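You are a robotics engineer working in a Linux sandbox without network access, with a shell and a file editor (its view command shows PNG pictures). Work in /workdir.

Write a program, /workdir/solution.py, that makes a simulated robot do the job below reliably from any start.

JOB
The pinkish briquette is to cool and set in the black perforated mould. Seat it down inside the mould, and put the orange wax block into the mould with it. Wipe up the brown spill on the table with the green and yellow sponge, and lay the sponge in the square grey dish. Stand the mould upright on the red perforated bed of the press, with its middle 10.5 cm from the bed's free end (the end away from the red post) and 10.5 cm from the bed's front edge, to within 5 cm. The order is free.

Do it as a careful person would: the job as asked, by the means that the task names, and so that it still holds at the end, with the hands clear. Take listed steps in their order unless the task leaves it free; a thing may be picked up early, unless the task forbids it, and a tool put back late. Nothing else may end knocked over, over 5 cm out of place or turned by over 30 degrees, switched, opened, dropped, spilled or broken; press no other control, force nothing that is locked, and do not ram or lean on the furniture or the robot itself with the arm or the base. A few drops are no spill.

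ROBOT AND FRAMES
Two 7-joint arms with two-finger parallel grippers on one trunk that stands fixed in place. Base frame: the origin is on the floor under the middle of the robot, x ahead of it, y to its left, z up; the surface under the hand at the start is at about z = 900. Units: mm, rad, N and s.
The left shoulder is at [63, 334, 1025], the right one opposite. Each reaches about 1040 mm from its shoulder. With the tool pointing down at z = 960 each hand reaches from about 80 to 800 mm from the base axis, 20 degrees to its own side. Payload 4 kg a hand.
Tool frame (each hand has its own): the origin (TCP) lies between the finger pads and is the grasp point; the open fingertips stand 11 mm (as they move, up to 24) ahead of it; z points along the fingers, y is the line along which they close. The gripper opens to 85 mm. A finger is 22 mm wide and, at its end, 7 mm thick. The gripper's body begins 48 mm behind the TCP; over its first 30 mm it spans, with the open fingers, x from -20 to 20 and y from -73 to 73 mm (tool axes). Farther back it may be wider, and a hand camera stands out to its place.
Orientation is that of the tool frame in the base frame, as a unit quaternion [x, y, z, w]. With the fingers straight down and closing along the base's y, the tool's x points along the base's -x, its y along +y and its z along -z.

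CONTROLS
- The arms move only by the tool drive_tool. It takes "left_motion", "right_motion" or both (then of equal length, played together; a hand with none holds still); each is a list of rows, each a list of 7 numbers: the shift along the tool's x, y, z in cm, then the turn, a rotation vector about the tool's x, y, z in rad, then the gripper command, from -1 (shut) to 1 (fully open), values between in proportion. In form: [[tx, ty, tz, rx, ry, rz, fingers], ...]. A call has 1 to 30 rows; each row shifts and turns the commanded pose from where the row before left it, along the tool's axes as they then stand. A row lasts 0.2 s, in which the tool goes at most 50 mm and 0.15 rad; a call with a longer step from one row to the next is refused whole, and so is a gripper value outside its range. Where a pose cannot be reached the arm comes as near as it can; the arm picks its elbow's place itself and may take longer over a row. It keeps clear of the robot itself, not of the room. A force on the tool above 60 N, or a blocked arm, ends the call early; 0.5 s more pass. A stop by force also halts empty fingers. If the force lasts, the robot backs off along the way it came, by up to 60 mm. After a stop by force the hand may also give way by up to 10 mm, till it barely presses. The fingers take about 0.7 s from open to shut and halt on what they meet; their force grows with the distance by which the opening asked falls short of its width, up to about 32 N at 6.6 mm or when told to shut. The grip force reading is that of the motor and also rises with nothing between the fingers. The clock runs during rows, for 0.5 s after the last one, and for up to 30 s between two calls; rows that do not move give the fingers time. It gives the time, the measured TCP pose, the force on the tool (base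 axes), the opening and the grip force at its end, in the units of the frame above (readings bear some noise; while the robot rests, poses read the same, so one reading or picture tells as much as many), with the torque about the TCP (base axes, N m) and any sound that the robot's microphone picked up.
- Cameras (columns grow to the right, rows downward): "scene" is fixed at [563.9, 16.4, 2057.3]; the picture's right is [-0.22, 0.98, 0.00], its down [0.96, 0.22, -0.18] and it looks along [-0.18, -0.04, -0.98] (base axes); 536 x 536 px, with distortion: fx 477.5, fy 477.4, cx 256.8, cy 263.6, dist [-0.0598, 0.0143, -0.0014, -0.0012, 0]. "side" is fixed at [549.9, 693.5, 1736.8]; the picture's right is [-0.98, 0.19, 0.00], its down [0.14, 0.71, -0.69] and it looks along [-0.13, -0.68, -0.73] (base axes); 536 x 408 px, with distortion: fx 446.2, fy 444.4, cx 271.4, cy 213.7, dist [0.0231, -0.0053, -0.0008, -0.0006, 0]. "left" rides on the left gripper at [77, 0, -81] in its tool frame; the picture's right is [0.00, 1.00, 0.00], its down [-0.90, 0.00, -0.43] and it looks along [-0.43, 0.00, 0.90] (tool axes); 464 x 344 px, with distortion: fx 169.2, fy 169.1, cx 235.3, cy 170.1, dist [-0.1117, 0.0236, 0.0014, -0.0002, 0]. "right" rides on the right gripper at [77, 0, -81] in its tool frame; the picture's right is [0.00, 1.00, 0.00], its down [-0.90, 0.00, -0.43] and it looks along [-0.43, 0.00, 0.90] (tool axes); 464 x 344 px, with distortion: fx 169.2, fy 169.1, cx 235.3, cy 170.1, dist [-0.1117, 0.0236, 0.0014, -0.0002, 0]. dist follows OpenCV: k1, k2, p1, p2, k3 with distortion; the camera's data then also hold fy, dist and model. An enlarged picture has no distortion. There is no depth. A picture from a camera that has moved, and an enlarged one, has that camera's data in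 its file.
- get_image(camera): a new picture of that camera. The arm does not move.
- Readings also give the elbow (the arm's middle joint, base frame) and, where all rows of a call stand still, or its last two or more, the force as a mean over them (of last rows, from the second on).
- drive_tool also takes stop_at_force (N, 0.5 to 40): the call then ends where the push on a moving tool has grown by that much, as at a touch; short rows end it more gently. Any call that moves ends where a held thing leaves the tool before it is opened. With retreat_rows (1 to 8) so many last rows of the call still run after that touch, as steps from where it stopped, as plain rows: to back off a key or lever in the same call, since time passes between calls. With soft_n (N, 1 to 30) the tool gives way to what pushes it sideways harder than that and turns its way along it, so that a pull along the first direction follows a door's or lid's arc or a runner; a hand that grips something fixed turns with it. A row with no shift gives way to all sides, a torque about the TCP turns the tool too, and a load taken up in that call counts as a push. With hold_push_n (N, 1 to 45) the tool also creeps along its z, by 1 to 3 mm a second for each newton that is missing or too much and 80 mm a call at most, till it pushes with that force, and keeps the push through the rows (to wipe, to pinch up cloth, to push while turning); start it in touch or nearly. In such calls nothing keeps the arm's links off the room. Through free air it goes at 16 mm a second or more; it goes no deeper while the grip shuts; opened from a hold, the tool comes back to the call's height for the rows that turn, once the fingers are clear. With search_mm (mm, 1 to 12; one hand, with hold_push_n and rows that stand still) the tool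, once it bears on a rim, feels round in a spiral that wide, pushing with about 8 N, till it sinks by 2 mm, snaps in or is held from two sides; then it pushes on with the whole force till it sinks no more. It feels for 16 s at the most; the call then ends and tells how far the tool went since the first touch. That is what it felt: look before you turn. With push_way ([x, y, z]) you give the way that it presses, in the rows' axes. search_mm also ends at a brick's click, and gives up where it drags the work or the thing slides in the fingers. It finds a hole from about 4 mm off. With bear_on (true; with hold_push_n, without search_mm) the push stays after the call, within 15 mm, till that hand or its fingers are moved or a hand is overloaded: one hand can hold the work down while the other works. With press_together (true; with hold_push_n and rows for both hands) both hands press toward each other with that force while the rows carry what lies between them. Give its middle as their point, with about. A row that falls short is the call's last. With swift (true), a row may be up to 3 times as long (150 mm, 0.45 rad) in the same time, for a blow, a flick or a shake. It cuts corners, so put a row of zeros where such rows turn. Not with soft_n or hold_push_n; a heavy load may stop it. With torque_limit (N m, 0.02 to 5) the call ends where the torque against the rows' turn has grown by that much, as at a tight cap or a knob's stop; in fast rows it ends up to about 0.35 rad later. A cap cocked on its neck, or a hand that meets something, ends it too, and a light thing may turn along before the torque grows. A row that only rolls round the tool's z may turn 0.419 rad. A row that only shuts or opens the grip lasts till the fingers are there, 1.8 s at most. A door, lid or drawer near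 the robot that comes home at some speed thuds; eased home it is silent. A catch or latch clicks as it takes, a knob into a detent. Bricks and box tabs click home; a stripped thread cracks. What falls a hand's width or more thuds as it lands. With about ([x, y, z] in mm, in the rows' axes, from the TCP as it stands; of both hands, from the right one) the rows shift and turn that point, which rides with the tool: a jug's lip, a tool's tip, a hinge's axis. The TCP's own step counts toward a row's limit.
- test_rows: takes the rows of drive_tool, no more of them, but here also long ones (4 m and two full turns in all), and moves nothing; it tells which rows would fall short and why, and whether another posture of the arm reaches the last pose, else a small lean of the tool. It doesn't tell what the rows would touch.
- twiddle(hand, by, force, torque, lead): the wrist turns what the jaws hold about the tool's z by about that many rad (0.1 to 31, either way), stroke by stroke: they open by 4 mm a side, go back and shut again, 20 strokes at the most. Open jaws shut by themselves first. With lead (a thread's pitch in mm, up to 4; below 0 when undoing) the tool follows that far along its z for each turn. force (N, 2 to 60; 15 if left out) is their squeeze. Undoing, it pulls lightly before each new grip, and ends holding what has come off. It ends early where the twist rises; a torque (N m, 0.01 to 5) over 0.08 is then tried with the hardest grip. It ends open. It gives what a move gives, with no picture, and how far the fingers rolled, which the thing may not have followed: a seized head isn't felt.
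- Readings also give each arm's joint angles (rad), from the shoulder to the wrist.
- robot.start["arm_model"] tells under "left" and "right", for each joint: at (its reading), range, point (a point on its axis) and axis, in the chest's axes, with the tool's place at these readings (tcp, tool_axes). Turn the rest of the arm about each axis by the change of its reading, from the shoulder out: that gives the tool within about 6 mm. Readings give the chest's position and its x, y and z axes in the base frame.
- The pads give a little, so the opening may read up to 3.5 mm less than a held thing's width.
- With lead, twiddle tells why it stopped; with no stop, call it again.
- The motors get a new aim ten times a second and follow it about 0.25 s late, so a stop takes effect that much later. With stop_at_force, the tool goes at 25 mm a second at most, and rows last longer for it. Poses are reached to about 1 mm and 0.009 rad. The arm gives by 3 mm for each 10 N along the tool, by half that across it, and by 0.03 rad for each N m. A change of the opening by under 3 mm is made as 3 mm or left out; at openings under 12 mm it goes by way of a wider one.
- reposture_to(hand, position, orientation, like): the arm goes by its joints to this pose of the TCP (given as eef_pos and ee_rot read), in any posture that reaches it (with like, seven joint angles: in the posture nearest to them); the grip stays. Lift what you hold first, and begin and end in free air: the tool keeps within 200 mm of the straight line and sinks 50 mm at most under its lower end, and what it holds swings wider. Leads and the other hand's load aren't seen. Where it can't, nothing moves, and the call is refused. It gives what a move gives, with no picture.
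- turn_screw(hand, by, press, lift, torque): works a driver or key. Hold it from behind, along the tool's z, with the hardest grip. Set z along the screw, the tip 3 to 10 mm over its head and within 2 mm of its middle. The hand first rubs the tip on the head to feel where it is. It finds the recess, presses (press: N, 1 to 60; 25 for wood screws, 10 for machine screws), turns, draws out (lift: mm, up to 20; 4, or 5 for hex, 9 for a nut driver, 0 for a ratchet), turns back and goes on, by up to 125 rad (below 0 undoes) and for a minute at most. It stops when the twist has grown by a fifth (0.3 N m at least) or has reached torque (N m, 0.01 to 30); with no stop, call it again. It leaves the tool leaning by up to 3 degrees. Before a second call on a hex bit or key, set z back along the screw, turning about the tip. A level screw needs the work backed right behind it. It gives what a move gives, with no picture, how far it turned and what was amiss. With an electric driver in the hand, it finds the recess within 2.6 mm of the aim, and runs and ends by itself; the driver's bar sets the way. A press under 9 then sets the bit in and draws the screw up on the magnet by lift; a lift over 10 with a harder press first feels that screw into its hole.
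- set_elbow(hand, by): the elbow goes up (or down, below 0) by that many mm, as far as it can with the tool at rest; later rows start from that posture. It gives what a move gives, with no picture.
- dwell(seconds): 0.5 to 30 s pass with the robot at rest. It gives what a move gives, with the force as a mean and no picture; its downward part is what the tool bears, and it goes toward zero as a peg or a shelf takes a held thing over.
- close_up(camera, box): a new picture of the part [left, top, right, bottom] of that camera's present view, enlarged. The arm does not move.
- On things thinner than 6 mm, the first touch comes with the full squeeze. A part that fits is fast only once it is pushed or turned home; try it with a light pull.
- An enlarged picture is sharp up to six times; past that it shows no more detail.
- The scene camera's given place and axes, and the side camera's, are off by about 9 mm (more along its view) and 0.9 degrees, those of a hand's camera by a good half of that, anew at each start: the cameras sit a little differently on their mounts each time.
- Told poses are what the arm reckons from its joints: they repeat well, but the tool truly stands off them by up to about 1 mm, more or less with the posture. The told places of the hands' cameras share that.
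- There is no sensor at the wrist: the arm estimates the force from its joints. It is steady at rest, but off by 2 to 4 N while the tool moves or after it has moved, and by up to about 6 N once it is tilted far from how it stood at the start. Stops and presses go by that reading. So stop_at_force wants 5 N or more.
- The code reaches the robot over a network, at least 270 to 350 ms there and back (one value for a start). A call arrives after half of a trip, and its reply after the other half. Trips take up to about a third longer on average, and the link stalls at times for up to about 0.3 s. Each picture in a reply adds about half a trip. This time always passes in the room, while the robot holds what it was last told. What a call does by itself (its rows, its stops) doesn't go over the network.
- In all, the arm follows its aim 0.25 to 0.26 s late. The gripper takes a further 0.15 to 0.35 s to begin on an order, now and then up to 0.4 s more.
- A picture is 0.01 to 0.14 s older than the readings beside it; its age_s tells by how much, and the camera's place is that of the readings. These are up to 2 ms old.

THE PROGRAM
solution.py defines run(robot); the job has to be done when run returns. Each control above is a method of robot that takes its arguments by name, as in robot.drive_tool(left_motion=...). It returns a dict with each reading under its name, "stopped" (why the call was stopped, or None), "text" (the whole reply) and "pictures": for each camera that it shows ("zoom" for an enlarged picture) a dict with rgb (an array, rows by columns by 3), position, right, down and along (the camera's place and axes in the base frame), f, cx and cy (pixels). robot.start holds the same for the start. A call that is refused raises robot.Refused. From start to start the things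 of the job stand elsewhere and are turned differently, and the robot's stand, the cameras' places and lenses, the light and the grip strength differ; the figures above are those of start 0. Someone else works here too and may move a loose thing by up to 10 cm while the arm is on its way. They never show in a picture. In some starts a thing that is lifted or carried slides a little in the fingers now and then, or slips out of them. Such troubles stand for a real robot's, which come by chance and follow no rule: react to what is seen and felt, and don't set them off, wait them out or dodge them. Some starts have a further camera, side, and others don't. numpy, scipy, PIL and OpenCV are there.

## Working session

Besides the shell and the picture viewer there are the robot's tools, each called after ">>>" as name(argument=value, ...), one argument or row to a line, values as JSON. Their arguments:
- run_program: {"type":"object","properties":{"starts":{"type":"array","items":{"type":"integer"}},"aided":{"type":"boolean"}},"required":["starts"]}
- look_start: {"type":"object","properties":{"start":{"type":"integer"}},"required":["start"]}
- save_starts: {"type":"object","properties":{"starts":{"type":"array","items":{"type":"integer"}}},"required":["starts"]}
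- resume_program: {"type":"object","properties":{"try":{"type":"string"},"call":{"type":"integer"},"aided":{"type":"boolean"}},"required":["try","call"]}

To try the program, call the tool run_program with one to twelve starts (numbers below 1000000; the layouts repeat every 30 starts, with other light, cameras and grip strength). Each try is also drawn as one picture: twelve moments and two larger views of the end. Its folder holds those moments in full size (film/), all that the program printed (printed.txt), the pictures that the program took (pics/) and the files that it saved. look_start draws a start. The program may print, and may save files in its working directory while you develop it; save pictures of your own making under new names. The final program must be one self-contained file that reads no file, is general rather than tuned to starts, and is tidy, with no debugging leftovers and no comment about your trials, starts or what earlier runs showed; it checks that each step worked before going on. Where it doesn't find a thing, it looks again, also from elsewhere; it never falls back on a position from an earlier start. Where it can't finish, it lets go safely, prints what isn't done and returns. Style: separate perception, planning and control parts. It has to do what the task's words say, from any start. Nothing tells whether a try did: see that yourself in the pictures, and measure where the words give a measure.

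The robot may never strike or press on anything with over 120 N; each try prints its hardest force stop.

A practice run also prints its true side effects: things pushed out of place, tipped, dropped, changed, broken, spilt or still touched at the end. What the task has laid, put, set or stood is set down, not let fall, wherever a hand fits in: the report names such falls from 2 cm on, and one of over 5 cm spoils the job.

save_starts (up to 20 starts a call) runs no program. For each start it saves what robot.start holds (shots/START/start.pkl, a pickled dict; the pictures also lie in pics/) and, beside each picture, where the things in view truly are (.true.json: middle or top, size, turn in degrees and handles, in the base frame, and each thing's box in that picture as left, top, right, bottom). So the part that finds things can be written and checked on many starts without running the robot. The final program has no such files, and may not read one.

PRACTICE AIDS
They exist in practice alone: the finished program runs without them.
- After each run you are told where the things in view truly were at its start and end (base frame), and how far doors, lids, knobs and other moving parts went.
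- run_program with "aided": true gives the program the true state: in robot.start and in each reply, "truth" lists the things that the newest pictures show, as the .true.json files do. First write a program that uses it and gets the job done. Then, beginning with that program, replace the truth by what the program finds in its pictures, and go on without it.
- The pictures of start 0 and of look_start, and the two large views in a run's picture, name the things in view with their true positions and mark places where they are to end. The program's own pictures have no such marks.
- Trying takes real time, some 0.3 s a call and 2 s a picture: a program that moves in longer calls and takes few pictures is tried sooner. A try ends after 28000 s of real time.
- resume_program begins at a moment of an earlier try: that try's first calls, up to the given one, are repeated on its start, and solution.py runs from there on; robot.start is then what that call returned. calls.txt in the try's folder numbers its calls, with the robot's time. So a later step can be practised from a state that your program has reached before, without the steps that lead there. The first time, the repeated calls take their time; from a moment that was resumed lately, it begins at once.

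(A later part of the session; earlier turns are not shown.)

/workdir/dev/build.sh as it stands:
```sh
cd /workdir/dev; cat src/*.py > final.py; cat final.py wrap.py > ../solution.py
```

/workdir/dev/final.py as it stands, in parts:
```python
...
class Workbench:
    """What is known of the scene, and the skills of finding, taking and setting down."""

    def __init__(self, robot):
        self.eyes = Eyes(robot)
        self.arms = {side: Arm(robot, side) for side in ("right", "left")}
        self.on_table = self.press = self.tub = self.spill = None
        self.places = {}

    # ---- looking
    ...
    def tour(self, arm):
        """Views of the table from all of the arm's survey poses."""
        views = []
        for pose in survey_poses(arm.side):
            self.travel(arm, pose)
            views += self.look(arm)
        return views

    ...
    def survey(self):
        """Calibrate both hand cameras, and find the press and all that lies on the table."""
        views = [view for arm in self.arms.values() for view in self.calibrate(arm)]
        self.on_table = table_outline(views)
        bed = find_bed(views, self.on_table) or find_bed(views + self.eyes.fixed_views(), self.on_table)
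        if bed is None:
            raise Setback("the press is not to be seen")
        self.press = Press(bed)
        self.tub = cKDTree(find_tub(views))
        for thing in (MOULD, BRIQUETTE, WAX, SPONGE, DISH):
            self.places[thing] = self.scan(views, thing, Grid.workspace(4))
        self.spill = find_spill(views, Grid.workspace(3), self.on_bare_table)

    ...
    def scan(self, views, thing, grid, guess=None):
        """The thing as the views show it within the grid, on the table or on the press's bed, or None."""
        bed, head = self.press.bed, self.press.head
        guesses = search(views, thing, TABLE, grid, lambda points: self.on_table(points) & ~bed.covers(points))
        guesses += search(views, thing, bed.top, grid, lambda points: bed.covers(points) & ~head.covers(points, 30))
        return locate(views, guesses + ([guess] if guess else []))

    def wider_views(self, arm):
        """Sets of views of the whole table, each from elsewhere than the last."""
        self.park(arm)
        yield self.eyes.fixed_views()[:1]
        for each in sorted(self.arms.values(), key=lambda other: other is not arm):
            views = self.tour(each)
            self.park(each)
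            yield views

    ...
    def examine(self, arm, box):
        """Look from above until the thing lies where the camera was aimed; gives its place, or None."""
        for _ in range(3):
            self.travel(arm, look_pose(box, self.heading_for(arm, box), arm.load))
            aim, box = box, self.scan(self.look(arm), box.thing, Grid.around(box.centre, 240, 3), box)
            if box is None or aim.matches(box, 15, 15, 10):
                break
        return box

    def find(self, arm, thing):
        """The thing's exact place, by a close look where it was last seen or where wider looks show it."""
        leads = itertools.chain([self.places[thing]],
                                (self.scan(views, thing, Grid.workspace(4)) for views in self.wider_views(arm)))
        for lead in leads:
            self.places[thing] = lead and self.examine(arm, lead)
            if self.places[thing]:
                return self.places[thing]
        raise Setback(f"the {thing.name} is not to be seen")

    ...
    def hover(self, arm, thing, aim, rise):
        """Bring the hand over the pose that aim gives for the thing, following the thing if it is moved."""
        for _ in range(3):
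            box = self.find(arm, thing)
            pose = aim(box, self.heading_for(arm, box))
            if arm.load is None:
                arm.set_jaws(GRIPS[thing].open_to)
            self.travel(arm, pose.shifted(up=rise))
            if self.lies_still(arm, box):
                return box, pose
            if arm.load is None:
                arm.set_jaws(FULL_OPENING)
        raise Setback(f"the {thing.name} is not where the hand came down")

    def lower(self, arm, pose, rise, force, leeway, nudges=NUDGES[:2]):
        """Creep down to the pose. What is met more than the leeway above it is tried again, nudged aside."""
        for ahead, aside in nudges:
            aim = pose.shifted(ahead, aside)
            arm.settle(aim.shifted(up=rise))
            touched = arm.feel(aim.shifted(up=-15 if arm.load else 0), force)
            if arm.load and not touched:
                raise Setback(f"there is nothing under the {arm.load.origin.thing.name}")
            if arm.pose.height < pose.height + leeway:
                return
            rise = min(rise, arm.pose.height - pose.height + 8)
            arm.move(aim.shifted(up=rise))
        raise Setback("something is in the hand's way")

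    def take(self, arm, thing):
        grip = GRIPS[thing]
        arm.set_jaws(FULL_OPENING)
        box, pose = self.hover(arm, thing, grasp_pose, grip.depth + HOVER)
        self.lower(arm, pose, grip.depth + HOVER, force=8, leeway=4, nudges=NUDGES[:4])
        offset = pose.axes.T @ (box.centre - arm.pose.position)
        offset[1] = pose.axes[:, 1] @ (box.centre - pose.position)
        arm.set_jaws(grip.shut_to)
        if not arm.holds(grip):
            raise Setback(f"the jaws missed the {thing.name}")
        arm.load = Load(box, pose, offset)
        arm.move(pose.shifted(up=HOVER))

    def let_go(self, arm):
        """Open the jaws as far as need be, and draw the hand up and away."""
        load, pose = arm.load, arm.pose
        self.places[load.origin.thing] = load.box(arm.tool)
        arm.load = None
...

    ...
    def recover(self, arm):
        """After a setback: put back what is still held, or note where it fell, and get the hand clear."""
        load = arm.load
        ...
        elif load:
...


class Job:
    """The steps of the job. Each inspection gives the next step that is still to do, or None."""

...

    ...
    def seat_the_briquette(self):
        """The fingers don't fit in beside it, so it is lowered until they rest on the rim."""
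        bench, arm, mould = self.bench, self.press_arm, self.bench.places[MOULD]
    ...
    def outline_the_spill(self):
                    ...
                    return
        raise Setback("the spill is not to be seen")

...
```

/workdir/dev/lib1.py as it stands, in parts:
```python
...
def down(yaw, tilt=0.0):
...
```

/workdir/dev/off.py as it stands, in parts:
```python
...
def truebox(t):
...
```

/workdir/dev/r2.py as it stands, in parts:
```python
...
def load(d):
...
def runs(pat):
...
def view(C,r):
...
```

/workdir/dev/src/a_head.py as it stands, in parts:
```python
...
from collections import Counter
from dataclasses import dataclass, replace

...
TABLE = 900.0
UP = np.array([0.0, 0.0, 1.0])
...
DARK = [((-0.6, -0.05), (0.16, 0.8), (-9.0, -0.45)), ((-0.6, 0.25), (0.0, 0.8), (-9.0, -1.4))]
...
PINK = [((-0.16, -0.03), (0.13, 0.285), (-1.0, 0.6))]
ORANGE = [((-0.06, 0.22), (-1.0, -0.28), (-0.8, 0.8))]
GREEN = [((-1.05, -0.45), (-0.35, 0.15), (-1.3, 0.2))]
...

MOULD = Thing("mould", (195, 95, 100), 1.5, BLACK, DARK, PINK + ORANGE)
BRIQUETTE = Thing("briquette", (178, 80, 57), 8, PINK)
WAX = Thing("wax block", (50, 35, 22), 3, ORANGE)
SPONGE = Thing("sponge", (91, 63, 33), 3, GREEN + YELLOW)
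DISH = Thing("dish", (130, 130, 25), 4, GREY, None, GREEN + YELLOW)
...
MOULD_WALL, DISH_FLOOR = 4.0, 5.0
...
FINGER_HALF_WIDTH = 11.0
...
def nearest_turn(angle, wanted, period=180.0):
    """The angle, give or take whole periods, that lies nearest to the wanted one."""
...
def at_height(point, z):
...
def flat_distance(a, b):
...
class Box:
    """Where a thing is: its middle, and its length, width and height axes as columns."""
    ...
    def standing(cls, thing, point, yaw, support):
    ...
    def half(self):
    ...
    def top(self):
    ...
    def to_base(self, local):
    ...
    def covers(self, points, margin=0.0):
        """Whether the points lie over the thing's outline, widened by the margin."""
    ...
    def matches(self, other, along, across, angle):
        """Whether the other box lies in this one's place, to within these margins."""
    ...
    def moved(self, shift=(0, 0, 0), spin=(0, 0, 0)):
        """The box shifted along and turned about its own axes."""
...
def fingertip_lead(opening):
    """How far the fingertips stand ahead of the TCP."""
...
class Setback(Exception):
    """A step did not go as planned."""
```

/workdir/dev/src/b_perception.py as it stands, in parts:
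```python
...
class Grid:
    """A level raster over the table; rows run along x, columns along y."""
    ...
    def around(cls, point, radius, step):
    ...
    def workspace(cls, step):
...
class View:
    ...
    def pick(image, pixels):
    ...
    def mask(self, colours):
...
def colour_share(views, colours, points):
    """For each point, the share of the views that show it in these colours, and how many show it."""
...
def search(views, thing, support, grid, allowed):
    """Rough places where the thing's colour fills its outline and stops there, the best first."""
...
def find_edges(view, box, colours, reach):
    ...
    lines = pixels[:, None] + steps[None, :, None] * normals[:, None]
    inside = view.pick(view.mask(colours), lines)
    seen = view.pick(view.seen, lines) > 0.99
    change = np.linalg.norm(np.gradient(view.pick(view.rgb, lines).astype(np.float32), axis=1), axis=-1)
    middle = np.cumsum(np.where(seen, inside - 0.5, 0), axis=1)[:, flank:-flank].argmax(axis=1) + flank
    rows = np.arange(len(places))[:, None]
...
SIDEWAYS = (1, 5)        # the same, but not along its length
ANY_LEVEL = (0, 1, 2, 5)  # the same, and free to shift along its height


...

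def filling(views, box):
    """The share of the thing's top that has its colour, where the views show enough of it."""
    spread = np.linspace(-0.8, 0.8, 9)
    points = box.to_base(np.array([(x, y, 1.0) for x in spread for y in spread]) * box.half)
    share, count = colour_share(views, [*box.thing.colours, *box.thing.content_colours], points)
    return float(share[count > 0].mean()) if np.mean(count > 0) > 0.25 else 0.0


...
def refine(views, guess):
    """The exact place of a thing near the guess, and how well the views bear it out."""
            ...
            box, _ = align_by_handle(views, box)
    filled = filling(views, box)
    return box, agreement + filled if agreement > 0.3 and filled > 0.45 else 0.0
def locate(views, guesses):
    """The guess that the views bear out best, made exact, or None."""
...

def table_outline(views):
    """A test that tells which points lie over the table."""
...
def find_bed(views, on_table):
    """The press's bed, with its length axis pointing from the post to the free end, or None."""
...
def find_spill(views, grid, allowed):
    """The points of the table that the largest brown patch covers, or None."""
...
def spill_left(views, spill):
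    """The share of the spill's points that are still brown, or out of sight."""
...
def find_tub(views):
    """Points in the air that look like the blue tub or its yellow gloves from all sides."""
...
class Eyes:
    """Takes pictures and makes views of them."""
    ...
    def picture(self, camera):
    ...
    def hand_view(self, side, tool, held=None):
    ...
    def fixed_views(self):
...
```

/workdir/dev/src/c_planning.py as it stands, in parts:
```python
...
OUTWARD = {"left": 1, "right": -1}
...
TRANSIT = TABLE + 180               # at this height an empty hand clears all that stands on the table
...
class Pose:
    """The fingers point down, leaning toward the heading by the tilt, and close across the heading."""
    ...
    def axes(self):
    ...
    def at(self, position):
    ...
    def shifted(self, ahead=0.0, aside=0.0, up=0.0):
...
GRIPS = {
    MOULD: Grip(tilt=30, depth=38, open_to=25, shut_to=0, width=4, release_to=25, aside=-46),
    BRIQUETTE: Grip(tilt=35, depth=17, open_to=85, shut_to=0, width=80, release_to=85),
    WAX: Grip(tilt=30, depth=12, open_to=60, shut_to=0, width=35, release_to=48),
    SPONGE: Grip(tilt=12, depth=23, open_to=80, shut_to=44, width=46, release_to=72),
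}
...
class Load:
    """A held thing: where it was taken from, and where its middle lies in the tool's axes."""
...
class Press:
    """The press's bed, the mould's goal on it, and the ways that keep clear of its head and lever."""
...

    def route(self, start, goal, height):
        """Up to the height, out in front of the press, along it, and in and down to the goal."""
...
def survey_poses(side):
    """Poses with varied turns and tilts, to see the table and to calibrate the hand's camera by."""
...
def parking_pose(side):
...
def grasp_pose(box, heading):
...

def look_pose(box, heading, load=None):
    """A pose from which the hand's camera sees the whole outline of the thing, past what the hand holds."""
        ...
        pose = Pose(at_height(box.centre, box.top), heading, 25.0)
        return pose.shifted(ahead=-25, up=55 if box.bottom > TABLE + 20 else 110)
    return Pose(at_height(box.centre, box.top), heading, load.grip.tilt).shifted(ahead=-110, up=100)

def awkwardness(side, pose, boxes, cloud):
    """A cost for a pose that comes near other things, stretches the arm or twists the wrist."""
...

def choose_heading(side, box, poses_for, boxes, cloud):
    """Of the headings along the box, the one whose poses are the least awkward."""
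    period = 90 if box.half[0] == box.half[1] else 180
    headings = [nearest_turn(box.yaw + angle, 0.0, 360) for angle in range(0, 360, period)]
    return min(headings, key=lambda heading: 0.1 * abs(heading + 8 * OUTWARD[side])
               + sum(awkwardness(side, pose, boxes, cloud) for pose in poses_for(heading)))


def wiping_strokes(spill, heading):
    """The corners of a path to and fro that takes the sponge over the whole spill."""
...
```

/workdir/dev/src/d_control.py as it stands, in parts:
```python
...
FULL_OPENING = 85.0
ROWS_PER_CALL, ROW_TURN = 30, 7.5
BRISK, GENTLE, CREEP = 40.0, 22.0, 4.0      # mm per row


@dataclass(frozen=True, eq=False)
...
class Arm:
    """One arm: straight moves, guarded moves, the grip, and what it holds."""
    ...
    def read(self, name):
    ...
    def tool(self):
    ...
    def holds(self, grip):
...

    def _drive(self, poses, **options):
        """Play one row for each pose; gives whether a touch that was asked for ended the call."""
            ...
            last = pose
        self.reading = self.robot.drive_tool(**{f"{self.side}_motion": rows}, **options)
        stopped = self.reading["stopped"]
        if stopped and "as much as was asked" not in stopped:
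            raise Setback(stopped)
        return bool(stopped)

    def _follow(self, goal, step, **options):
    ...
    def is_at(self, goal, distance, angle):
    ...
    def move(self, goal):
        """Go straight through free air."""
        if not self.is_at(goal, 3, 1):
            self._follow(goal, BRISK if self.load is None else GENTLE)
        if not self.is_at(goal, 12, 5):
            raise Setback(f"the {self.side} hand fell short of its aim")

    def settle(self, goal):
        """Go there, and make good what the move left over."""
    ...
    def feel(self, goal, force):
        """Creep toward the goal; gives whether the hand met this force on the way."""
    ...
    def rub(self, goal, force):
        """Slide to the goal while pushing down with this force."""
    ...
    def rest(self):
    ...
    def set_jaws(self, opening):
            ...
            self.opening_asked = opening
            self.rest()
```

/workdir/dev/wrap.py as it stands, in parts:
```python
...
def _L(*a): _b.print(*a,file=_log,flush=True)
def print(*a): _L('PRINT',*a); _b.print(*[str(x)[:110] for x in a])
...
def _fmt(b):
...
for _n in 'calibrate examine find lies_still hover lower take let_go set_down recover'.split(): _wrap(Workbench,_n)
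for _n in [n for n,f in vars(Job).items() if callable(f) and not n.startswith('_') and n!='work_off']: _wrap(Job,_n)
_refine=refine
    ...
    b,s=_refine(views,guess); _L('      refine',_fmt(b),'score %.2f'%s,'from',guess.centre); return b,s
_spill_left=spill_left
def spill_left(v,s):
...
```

View /workdir/dev/m.png

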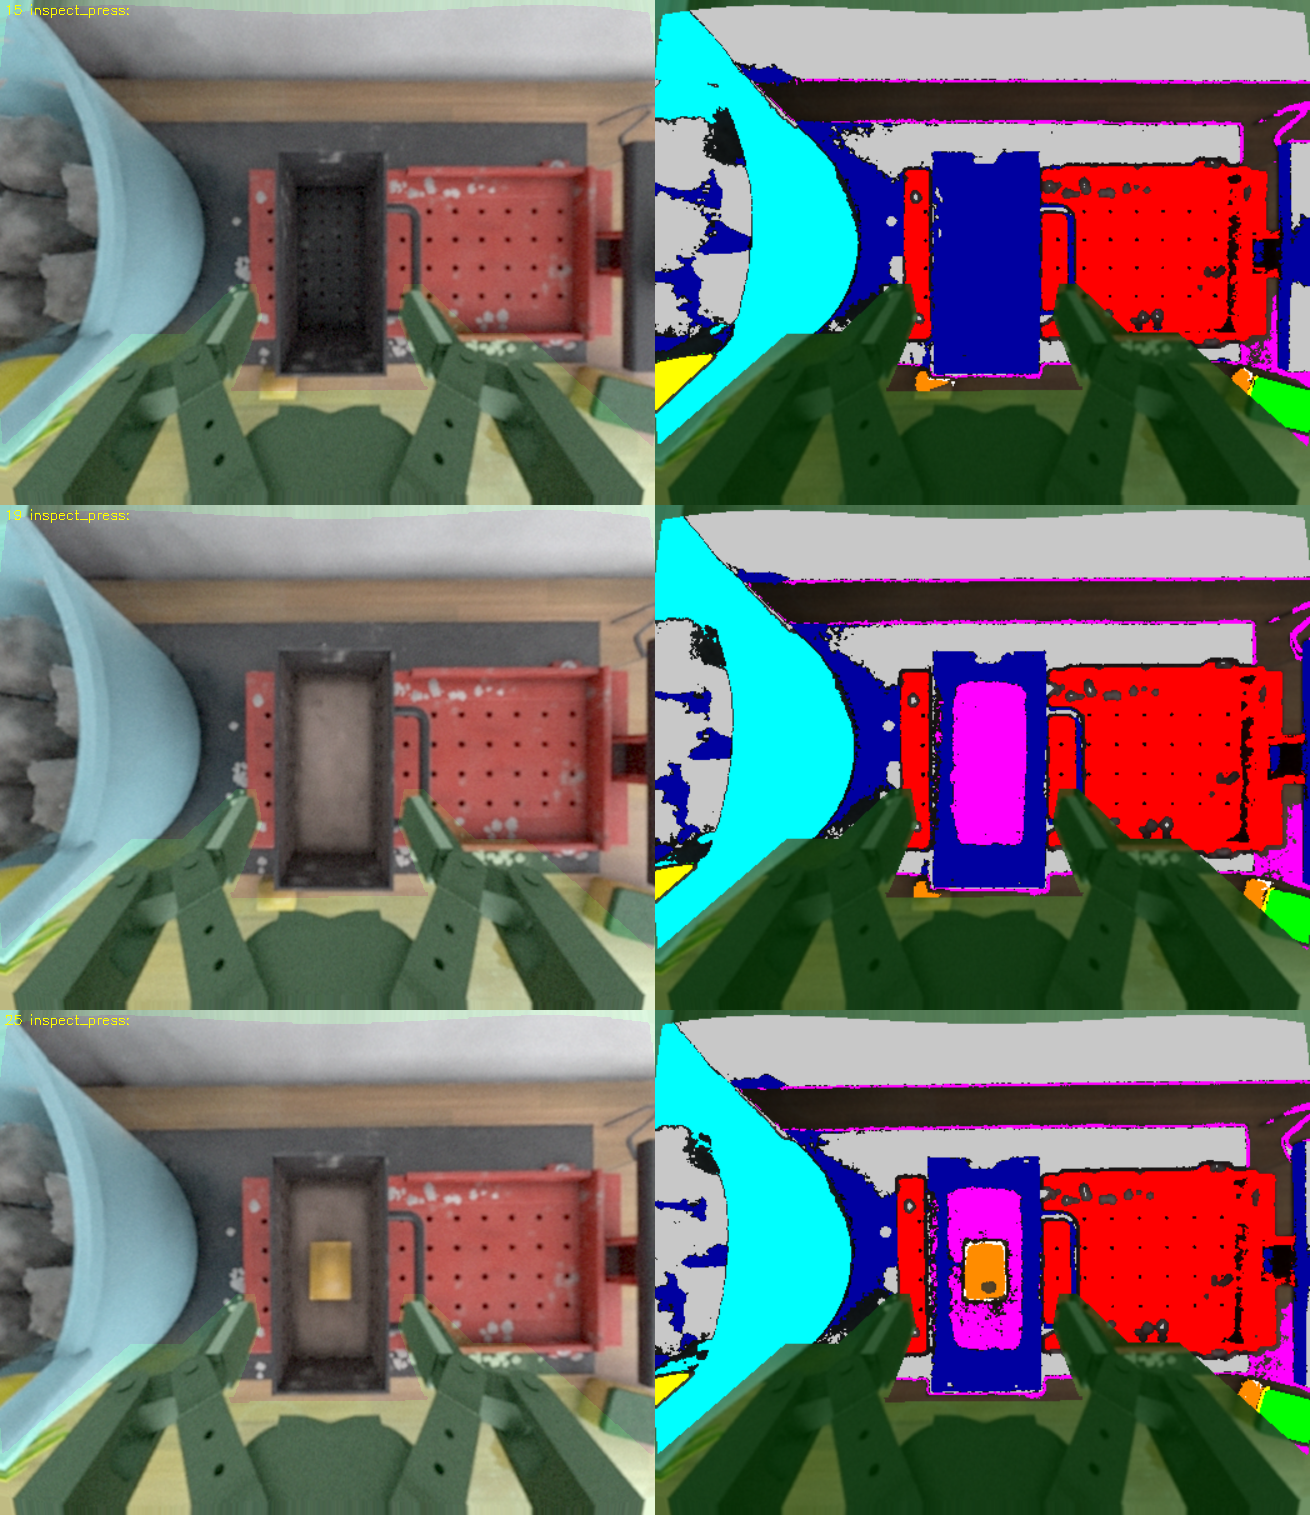

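```bash
cd /workdir/dev; cp -r src src_012; python3 - <<'EOF'
import re
def sub(path, old, new, count=1):
    s=open(path).read()
    assert s.count(old)>=1, (path, old)
    open(path,'w').write(s.replace(old,new,count))
A='src/a_head.py'; B='src/b_perception.py'; C='src/c_planning.py'; D='src/d_control.py'
sub(A,'ORANGE = [','SHADED_PINK = [((-0.16, 0.02), (0.1, 0.3), (-1.3, 0.6))]\nORANGE = [')
sub(A,'BLACK, DARK, PINK + ORANGE)','BLACK, DARK, SHADED_PINK + ORANGE)')
sub(B,'''    inside = view.pick(view.mask(colours), lines)
''','''    inside = view.pick(view.mask(colours), lines)
    known = view.pick(view.mask([*colours, *box.thing.content_colours]), lines)
''')
sub(B,'''np.cumsum(np.where(seen, inside - 0.5, 0), axis=1)''','''np.cumsum(seen * (inside + known - 1), axis=1)''')
sub(B,'''def filling(views, box):
    """The share of the thing's top that has its colour, where the views show enough of it."""
    spread = np.linspace(-0.8, 0.8, 9)
    points = box.to_base(np.array([(x, y, 1.0) for x in spread for y in spread]) * box.half)
    share, count = colour_share(views, [*box.thing.colours, *box.thing.content_colours], points)
    return float(share[count > 0].mean()) if np.mean(count > 0) > 0.25 else 0.0
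''','''def filling(views, box, colours):
    """The share of the thing's top that has these colours, where the views show enough of it."""
    spread = np.linspace(-0.9, 0.9, 13)
    points = box.to_base(np.array([(x, y, 1.0) for x in spread for y in spread]) * box.half)
    share, count = colour_share(views, colours, points)
    return float(share[count > 0].mean()) if np.mean(count > 0) > 0.1 else 0.0
''')
sub(B,'filled = filling(views, box)','filled = filling(views, box, [*box.thing.colours, *box.thing.content_colours])')
sub(B,'''ANY_LEVEL = (0, 1, 2, 5)  # the same, and free to shift along its height
''','')
sub(B,'''def table_outline(views):''','''def seated_briquette(mould):
    return Box.standing(BRIQUETTE, mould.centre, mould.yaw, mould.bottom + MOULD_WALL)


def shows_briquette_in(views, mould):
    return filling(views, seated_briquette(mould), SHADED_PINK + ORANGE) > 0.4


def locate_within(views, thing, container, level):
    """The thing where it lies at this level inside the container, or None."""
    box = locate(views, search(views, thing, level, Grid.around(container.centre, 150, 2), container.covers))
    return box if box and container.covers(box.corners).all() else None


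def table_outline(views):''')

sub(D,'''        self.reading = self.robot.drive_tool(**{f"{self.side}_motion": rows}, **options)
''','''        try:
            self.reading = self.robot.drive_tool(**{f"{self.side}_motion": rows}, **options)
        except self.robot.Refused as refusal:
            raise Setback(str(refusal)) from refusal
''')
sub(D,'''        """Go straight through free air."""
        if not self.is_at(goal, 3, 1):
            self._follow(goal, BRISK if self.load is None else GENTLE)
        if not self.is_at(goal, 12, 5):
            raise Setback(f"the {self.side} hand fell short of its aim")
''','''        """Go straight through free air; on the way down, and when making up for a miss, mind any touch."""
        for attempt in range(3):
            if self.is_at(goal, *((8, 3) if attempt else (3, 1))):
                return
            pose = self.pose
            wary = attempt or pose.height - goal.height > 10 + 2 * flat_distance(pose.position, goal.position)
            guard = {"stop_at_force": BUMP} if wary else {}
            if self._follow(goal, BRISK if self.load is None else GENTLE, **guard):
                raise Setback(f"the {self.side} hand met something on its way")
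        if not self.is_at(goal, 12, 5):
            raise Setback(f"the {self.side} hand fell short of its aim")
''')
sub(D,'''# mm per row
''','''# mm per row
BUMP = 12.0                                 # N
''')
EOF
cat > src/e_job.py <<'EOF'
# ======================================================================================
# The job
# ======================================================================================

ATTEMPTS = 5
HOVER = 25.0                # of the fingertips or the load over what they come down on
GOAL_TOLERANCE = 30.0
SEAT_TOLERANCE = 6.0
SPILL_TOLERANCE = 0.03
NUDGES = [(0, 0), (0, 0), (0, 2.5), (0, -2.5), (4, 0), (-4, 0), (8, 0), (-8, 0)]     # ahead and aside


class Workbench:
    """What is known of the scene, and the skills of finding, taking and setting down."""

    def __init__(self, robot):
        self.eyes = Eyes(robot)
        self.arms = {side: Arm(robot, side) for side in ("right", "left")}
        self.on_table = self.press = self.tub = self.spill = None
        self.places = {}

    # ---- looking

    def look(self, arm):
        arm.rest()
        return [self.eyes.hand_view(arm.side, arm.tool, arm.load and arm.load.box(arm.tool))]

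    def tour(self, arm):
        """Views of the table from all of the arm's survey poses."""
        views = []
        for pose in survey_poses(arm.side):
            self.travel(arm, pose)
            views += self.look(arm)
        return views

    def calibrate(self, arm):
        arm.set_jaws(FULL_OPENING)
        shots = [(self.eyes.picture(arm.side), arm.tool)]
        for pose in survey_poses(arm.side):
            arm.move(pose)
            arm.rest()
            shots.append((self.eyes.picture(arm.side), arm.tool))
        arm.move(parking_pose(arm.side))
        return self.eyes.calibrate(arm.side, shots)

    def survey(self):
        """Calibrate both hand cameras, and find the press and all that lies on the table."""
        views = [view for arm in self.arms.values() for view in self.calibrate(arm)]
        self.on_table = table_outline(views)
        bed = find_bed(views, self.on_table) or find_bed(views + self.eyes.fixed_views(), self.on_table)
        if bed is None:
            raise Setback("the press is not to be seen")
        self.press = Press(bed)
        self.tub = cKDTree(find_tub(views))
        for thing in (MOULD, BRIQUETTE, WAX, SPONGE, DISH):
            self.places[thing] = self.scan(views, thing, Grid.workspace(4))
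        self.spill = find_spill(views, Grid.workspace(3), self.on_bare_table)

    def on_bare_table(self, points):
        taken = [box.covers(points, 20) for box in (self.press.bed, *self.places.values()) if box]
        return self.on_table(points) & ~np.any(taken, axis=0)

    def scan(self, views, thing, grid, guess=None):
        """The thing as the views show it within the grid, on the table or on the press's bed, or None."""
        bed, head, mould = self.press.bed, self.press.head, self.places.get(MOULD)
        guesses = search(views, thing, TABLE, grid, lambda points: self.on_table(points) & ~bed.covers(points))
        guesses += search(views, thing, bed.top, grid, lambda points: bed.covers(points) & ~head.covers(points, 30))
        guesses += [guess] if guess else []
        if mould and thing is not MOULD and bed.covers(mould.centre):
            guesses = [box for box in guesses if not mould.covers(box.centre, 10)]
        return locate(views, guesses)

    def wider_views(self, arm):
        """Sets of views of the whole table, each from elsewhere than the last."""
        self.park(arm)
        yield self.eyes.fixed_views()[:1]
        for each in sorted(self.arms.values(), key=lambda other: other is not arm):
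            views = self.tour(each)
            self.park(each)
            yield views

    def heading_for(self, arm, box):
        if self.press.bed.covers(box.centre):
            return nearest_turn(box.yaw, self.press.heading)
        held = arm.load and arm.load.origin.thing
        others = [other for thing, other in self.places.items() if other and thing not in (box.thing, held)]
        return choose_heading(arm.side, box, arm.load, others + [self.press.head], self.tub)

    def examine(self, arm, box):
        """Look from above until the thing lies where the camera was aimed; gives its place, or None."""
        for _ in range(3):
            self.travel(arm, look_pose(box, self.heading_for(arm, box), arm.load))
            aim, box = box, self.scan(self.look(arm), box.thing, Grid.around(box.centre, 240, 3), box)
            if box is None or aim.matches(box, 15, 15, 10):
                break
        return box

    def find(self, arm, thing):
        """The thing's exact place, by a close look where it was last seen or where wider looks show it."""
        leads = itertools.chain([self.places[thing]],
                                (self.scan(views, thing, Grid.workspace(4)) for views in self.wider_views(arm)))
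        for lead in leads:
            box = lead and self.examine(arm, lead)
            if box:
                self.places[thing] = box
                return box
        raise Setback(f"the {thing.name} is not to be seen")

    def lies_still(self, arm, box):
        seen = locate(self.look(arm), [box])
        return seen is not None and box.matches(seen, 10, 6, 5)

    # ---- moving

    def travel(self, arm, goal):
        height = TRANSIT
        if arm.load:
            held = arm.load.origin.thing
            tops = [box.top for thing, box in self.places.items()
                    if box and thing is not held and not self.press.bed.covers(box.centre)]
            height = max(tops, default=TABLE) + HOVER + arm.load.hang
        for pose in self.press.route(arm.pose, goal, height):
            arm.move(pose)

    def park(self, arm):
        self.travel(arm, parking_pose(arm.side))

    def hover(self, arm, thing, aim, rise):
        """Bring the hand over the pose that aim gives for the thing, following the thing if it is moved."""
        for _ in range(3):
            box = self.find(arm, thing)
            pose = aim(box, self.heading_for(arm, box))
            if arm.load is None:
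                arm.set_jaws(GRIPS[thing].open_to)
            self.travel(arm, pose.shifted(up=rise))
            if self.lies_still(arm, box):
                return box, pose
            if arm.load is None:
                arm.set_jaws(FULL_OPENING)
        raise Setback(f"the {thing.name} is not where the hand came down")

    def lower(self, arm, pose, rise, force, leeway, nudges=NUDGES[:2]):
        """Creep down to the pose. What is met more than the leeway above it is tried again, nudged aside."""
        for ahead, aside in nudges:
            aim = pose.shifted(ahead, aside)
            arm.settle(aim.shifted(up=rise))
            touched = arm.feel(aim.shifted(up=-15 if arm.load else 0), force)
            if arm.load and not touched:
                raise Setback(f"there is nothing under the {arm.load.origin.thing.name}")
            if arm.pose.height < pose.height + leeway:
                return
            rise = min(rise, arm.pose.height - pose.height + 8)
            arm.move(aim.shifted(up=rise))
        raise Setback("something is in the hand's way")

    def take(self, arm, thing):
        grip = GRIPS[thing]
        arm.set_jaws(FULL_OPENING)
        box, pose = self.hover(arm, thing, grasp_pose, grip.depth + HOVER)
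        self.lower(arm, pose, grip.depth + HOVER, force=8, leeway=4, nudges=NUDGES[:4])
        offset = pose.axes.T @ (box.centre - arm.pose.position)
        offset[1] = pose.axes[:, 1] @ (box.centre - pose.position)
        arm.set_jaws(grip.shut_to)
        if not arm.holds(grip):
            raise Setback(f"the jaws missed the {thing.name}")
        arm.load = Load(box, pose, offset)
        arm.move(pose.shifted(up=HOVER))

    def unload(self, arm):
        """Note that what the hand held now rests below it."""
        box, bed = arm.load.box(arm.tool), self.press.bed
        support = bed.top if bed.covers(box.centre) else TABLE
        self.places[box.thing] = Box.standing(box.thing, box.centre, box.yaw, support)
        arm.load = None

    def let_go(self, arm):
        """Open the jaws as far as need be, and draw the hand up and away."""
        grip, pose = arm.load.grip, arm.pose
        self.unload(arm)
        arm.set_jaws(grip.release_to)
        arm.move(pose.shifted(up=grip.depth + 15))
        arm.set_jaws(FULL_OPENING)

    def set_down(self, arm, pose, rise=HOVER, force=6):
        self.travel(arm, pose.shifted(up=rise))
        self.lower(arm, pose, rise, force, leeway=18)
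        self.let_go(arm)

    def put_back(self, arm):
        """Set the load down where it was taken from, or else on whatever is under it."""
        try:
            arm.move(arm.pose.shifted(up=HOVER))
            self.set_down(arm, arm.load.taken_at, force=10)
        except Setback:
            if arm.has_load():
                arm.feel(arm.pose.at_height(TABLE), 10)
                self.let_go(arm)

    def recover(self, arm):
        """After a setback: put back what is still held, or note where it fell, and get the hand clear."""
        if arm.has_load():
            self.put_back(arm)
        if arm.load:
            self.unload(arm)
        arm.set_jaws(max(arm.opening_asked, min(arm.tool.opening + 20, FULL_OPENING)))
        arm.move(arm.pose.at_height(max(arm.pose.height, self.press.clear_height(arm.pose))))
        arm.set_jaws(FULL_OPENING)


class Job:
    """The steps of the job. Each inspection gives the next step that is still to do, or None."""

    def __init__(self, bench):
        self.bench, self.press = bench, bench.press
        press_side, other_side = ("left", "right") if self.press.goal[1] > 0 else ("right", "left")
        self.press_arm, self.wiping_arm = bench.arms[press_side], bench.arms[other_side]
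        self.briquette_seated = self.spill_outlined = False

    # ---- the mould and its contents

    def inspect_press(self):
        bench, arm = self.bench, self.press_arm
        if not (bench.places[MOULD] and self.press.bed.covers(bench.places[MOULD].centre)):
            return self.stand_the_mould
        mould = bench.find(arm, MOULD)
        if flat_distance(mould.centre, self.press.goal) > GOAL_TOLERANCE:
            return self.stand_the_mould
        views = bench.look(arm)
        if not self.briquette_seated:
            return self.seat_the_briquette if shows_briquette_in(views, mould) else self.insert_the_briquette
        if locate_within(views, WAX, mould, seated_briquette(mould).top) is None:
            return self.add_the_wax
        return None

    def stand_the_mould(self):
        arm = self.press_arm
        self.bench.take(arm, MOULD)
        pose = arm.load.standing(self.press.goal, self.press.heading, self.press.bed.top)
        self.bench.set_down(arm, pose, rise=35, force=12)

    def insert_the_briquette(self):
        """The fingers don't fit in beside it, so it is lowered until they rest on the rim."""
        bench, arm, mould = self.bench, self.press_arm, self.bench.places[MOULD]
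        bench.take(arm, BRIQUETTE)
        grip = arm.load.grip
        over_rim = arm.load.standing(mould.centre, nearest_turn(mould.yaw, self.press.heading), mould.top)
        bench.travel(arm, over_rim.shifted(ahead=-190, up=HOVER))
        if not bench.lies_still(arm, mould):
            raise Setback("the mould is not where it stood")
        arm.move(over_rim.shifted(up=HOVER))
        sinking = BRIQUETTE.size[2] - grip.depth - FINGER_HALF_WIDTH * np.sin(np.radians(grip.tilt))
        bench.lower(arm, over_rim.shifted(up=-sinking), sinking + HOVER, force=6, leeway=10, nudges=NUDGES)
        bench.let_go(arm)

    def seat_the_briquette(self):
        """Feel with shut fingers that it lies on the mould's floor, and push it there if it doesn't."""
        arm, mould = self.press_arm, self.bench.places[MOULD]
        pose = touch_pose(seated_briquette(mould), nearest_turn(mould.yaw, self.press.heading))
        above = pose.at_height(arm.pose.height)
        arm.set_jaws(0)
        arm.move(above)
        for force in (6, 20, 35):
            touched = arm.feel(pose.shifted(up=-12), force)
            self.briquette_seated = touched and arm.pose.height < pose.height + SEAT_TOLERANCE
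            if self.briquette_seated or not touched:
                break
            arm.move(arm.pose.shifted(up=8))
        arm.move(above)
        arm.set_jaws(FULL_OPENING)

    def add_the_wax(self):
        bench, arm = self.bench, self.press_arm
        bench.take(arm, WAX)
        level = seated_briquette(bench.places[MOULD]).top
        rise = bench.places[MOULD].top - level + HOVER
        _, pose = bench.hover(arm, MOULD, lambda box, heading: arm.load.standing(box.centre, heading, level), rise)
        bench.set_down(arm, pose, rise)

    # ---- the spill and the sponge

    def inspect_table(self):
        bench, arm = self.bench, self.wiping_arm
        if not self.spill_outlined:
            self.outline_the_spill()
            return self.wipe_the_spill
        if not self.spill_is_gone():
            return self.wipe_the_spill
        dish = bench.find(arm, DISH)
        if locate_within(bench.look(arm), SPONGE, dish, dish.bottom + DISH_FLOOR) is None:
            return self.lay_the_sponge_in_the_dish
        return None

    def outline_the_spill(self):
        bench, arm = self.bench, self.wiping_arm
        leads = itertools.chain([bench.spill], (find_spill(views, Grid.workspace(3), bench.on_bare_table)
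                                                for views in bench.wider_views(arm)))
        for lead in leads:
            if lead is not None:
                bench.travel(arm, spill_look_pose(arm.side, lead, self.press.heading))
                bench.spill = find_spill(bench.look(arm), Grid.around(lead.mean(axis=0), 150, 2), bench.on_bare_table)
                self.spill_outlined = bench.spill is not None
                if self.spill_outlined:
                    return
        raise Setback("the spill is not to be seen")

    def spill_is_gone(self):
        bench, arm = self.bench, self.wiping_arm
        bench.travel(arm, spill_look_pose(arm.side, bench.spill, self.press.heading, arm.load))
        return spill_left(bench.look(arm), bench.spill) < SPILL_TOLERANCE

    def wipe_the_spill(self):
        bench, arm = self.bench, self.wiping_arm
        bench.take(arm, SPONGE)
        strokes = [arm.load.standing(point, self.press.heading, TABLE)
                   for point in wiping_strokes(bench.spill, self.press.heading)]
        for _ in range(3):
            bench.travel(arm, strokes[0].shifted(up=HOVER))
            bench.lower(arm, strokes[0], HOVER, force=5, leeway=18)
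            for pose in strokes[1:]:
                arm.rub(pose, force=6)
            if self.spill_is_gone():
                break
        self.lay_the_sponge_in_the_dish()

    def lay_the_sponge_in_the_dish(self):
        bench, arm = self.bench, self.wiping_arm
        if arm.load is None:
            bench.take(arm, SPONGE)
        rise = DISH.size[2] - DISH_FLOOR + HOVER
        _, pose = bench.hover(arm, DISH, lambda box, heading: arm.load.standing(
            box.centre, heading, box.bottom + DISH_FLOOR), rise)
        bench.set_down(arm, pose, rise, force=5)

    # ---- the whole

    def work_off(self, arm, inspect):
        """Do the steps that the inspection asks for; gives whether it asks for no more."""
        attempts = Counter()
        while max(attempts.values(), default=0) < ATTEMPTS:
            step = inspect
            try:
                step = inspect()
                if step is None:
                    return True
                step()
            except Setback as setback:
                print(f"Setback in '{step.__name__.replace('_', ' ')}': {setback}")
                self.bench.recover(arm)
            attempts[step] += 1
        return False

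    def do(self, undone):
        """Work off both parts of the job, and look at the first once more; strikes out what is done."""
        press_part = PRESS_PART, self.press_arm, self.inspect_press
        for part, arm, inspect in (press_part, (TABLE_PART, self.wiping_arm, self.inspect_table), press_part):
            undone.add(part)
            if self.work_off(arm, inspect):
                undone.remove(part)
            self.bench.park(arm)


PRESS_PART = "the mould on the press with the briquette and the wax in it"
TABLE_PART = "the spill wiped up and the sponge in the dish"


def run(robot):
    bench, undone = Workbench(robot), {PRESS_PART, TABLE_PART}
    try:
        bench.survey()
        Job(bench).do(undone)
    except Setback as setback:
        print(f"Giving up: {setback}")
        for arm in bench.arms.values():
            arm.abandon()
    for part in sorted(undone):
        print(f"Not done: {part}.")
EOF
python3 - <<'EOF'
def sub(path, old, new, count=1):
    s=open(path).read()
    assert s.count(old)>=1, (path, old)
    open(path,'w').write(s.replace(old,new,count))
C='/workdir/dev/src/c_planning.py'; D='/workdir/dev/src/d_control.py'; A='/workdir/dev/src/a_head.py'
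sub(C,'''    def route(self, start, goal, height):''','''    def clear_height(self, pose):
        """The height at which an empty hand here clears all that may stand under it."""
        return self.bed.top + MOULD.size[2] + 65 if self.bed.covers(pose.position, 40) else TRANSIT

    def route(self, start, goal, height):''')
sub(C,'''def look_pose(box, heading, load=None):''','''def touch_pose(box, heading):
    """The pose in which the shut fingertips touch the middle of the thing's top."""
    pose = Pose(at_height(box.centre, box.top), heading, 25.0)
    edge = FINGER_HALF_WIDTH * np.sin(np.radians(pose.tilt))
    return pose.at(pose.position - fingertip_lead(0) * pose.axes[:, 2] + edge * UP)


def look_pose(box, heading, load=None):''')
sub(C,'up=55 if box.bottom','up=65 if box.bottom')
sub(C,'''def awkwardness(''','''def spill_look_pose(side, spill, heading, load=None):
    """A pose from which the hand's camera sees the whole spill, past what the hand holds."""
    pose = Pose(at_height(spill.mean(axis=0), TRANSIT), heading, 20.0).shifted(ahead=-25)
    return replace(pose, tilt=load.grip.tilt).shifted(aside=140 * OUTWARD[side], up=-40) if load else pose


def awkwardness(''')
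sub(C,'''def choose_heading(side, box, poses_for, boxes, cloud):
    """Of the headings along the box, the one whose poses are the least awkward."""
    period = 90 if box.half[0] == box.half[1] else 180
    headings = [nearest_turn(box.yaw + angle, 0.0, 360) for angle in range(0, 360, period)]
    return min(headings, key=lambda heading: 0.1 * abs(heading + 8 * OUTWARD[side])
               + sum(awkwardness(side, pose, boxes, cloud) for pose in poses_for(heading)))
''','''def choose_heading(side, box, load, boxes, cloud):
    """Of the headings along the box, the least awkward to look at it and take it, or to set the load in it."""
    def cost(heading):
        poses = [look_pose(box, heading, load)]
        if load:
            poses.append(load.standing(box.centre, heading, box.bottom))
        elif box.thing in GRIPS:
            poses.append(grasp_pose(box, heading))
        return 0.1 * abs(heading + 8 * OUTWARD[side]) + sum(awkwardness(side, pose, boxes, cloud) for pose in poses)

    period = 90 if box.half[0] == box.half[1] else 180
    return min((nearest_turn(box.yaw + angle, 0.0, 360) for angle in range(0, 360, period)), key=cost)
''')
sub(D,'''    def _drive(self''','''    def has_load(self):
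        return self.load is not None and self.holds(self.load.grip)

    def _drive(self''')
sub(D,'''            self.rest()

''','''            self.rest()

    def abandon(self):
        """The last resort: lower what is held until it touches, open, and rise."""
        with suppress(Setback):
            if self.has_load():
                self.feel(self.pose.at_height(TABLE), BUMP)
        with suppress(Setback):
            self.load = None
            self.set_jaws(FULL_OPENING)
            self.feel(self.pose.at_height(max(self.pose.height, TRANSIT)), BUMP)

''')
sub(A,'from dataclasses','from contextlib import suppress\nfrom dataclasses')
sub('/workdir/dev/wrap.py',"and n!='work_off'","and n not in('work_off','do')")
sub('/workdir/dev/wrap.py',"_spill_left=spill_left","""_sbi=shows_briquette_in
def shows_briquette_in(v,m):
    _L('      briq filling %.2f'%filling(v,seated_briquette(m),SHADED_PINK+ORANGE)); return _sbi(v,m)
_sv=Workbench.survey
def _survey(self):
    _sv(self); _L('SURVEY bed',_fmt(self.press.bed),'goal',self.press.goal,'tub',self.tub.n)
    for b in self.places.values(): _L('SURVEY',_fmt(b))
Workbench.survey=_survey
_spill_left=spill_left""")
EOF
sh build.sh; python3 -c "import final"; cat > t16.py <<'EOF'
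from r2 import *
for d,R,C in runs('012_*'):
    for i,r in enumerate(R[:30]):
        if r['cam']=='left' and r['p'][0]>700:
            v=view(C,r); t=truebox(r,F.MOULD) if False else None
            g=F.Box.standing(F.MOULD,[r['p'][0]+20,r['p'][1]+2],0,945)
            b,s=F.refine([v],g)
            print(d,i,r['tag'],b.centre,'%.1f %.2f'%(b.yaw,s),'fill %.2f'%F.filling([v],F.seated_briquette(b),F.SHADED_PINK+F.ORANGE), F.locate_within([v],F.WAX,b,1006) is not None,[t['centre'] for t in r['truth'] if 'mould' in t['name']])
EOF
python3 t16.py
```

```text
012_start32 14 examine:mould [775.  172.3 995. ] 179.7 1.66 fill 0.00 False [[775.0, 153.0, 995.0]]
012_start32 15 inspect_press: [775.  172.2 995. ] 179.8 1.67 fill 0.00 False [[775.0, 153.0, 995.0]]
012_start32 18 examine:mould [774.6 169.  995. ] 179.6 1.61 fill 0.95 False [[775.0, 149.0, 995.0]]
012_start32 19 inspect_press: [774.6 168.9 995. ] 179.6 1.59 fill 0.94 False [[775.0, 149.0, 995.0]]
012_start32 22 examine:mould [775.2 168.8 995. ] 179.2 1.48 fill 0.80 True [[775.0, 149.0, 995.0]]
012_start32 23 lies_still:mould [776.1 169.4 995. ] 178.8 1.38 fill 0.77 True [[775.0, 149.0, 995.0]]
012_start32 24 examine:mould [774.8 168.6 995. ] 179.7 1.62 fill 0.87 True [[775.0, 149.0, 995.0]]
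012_start32 25 inspect_press: [774.9 168.7 995. ] 179.6 1.59 fill 0.89 True [[775.0, 149.0, 995.0]]
012_start32 26 examine:briquette [774.6 169.  995. ] 179.7 1.50 fill 0.87 True [[775.0, 149.0, 995.0]]
```

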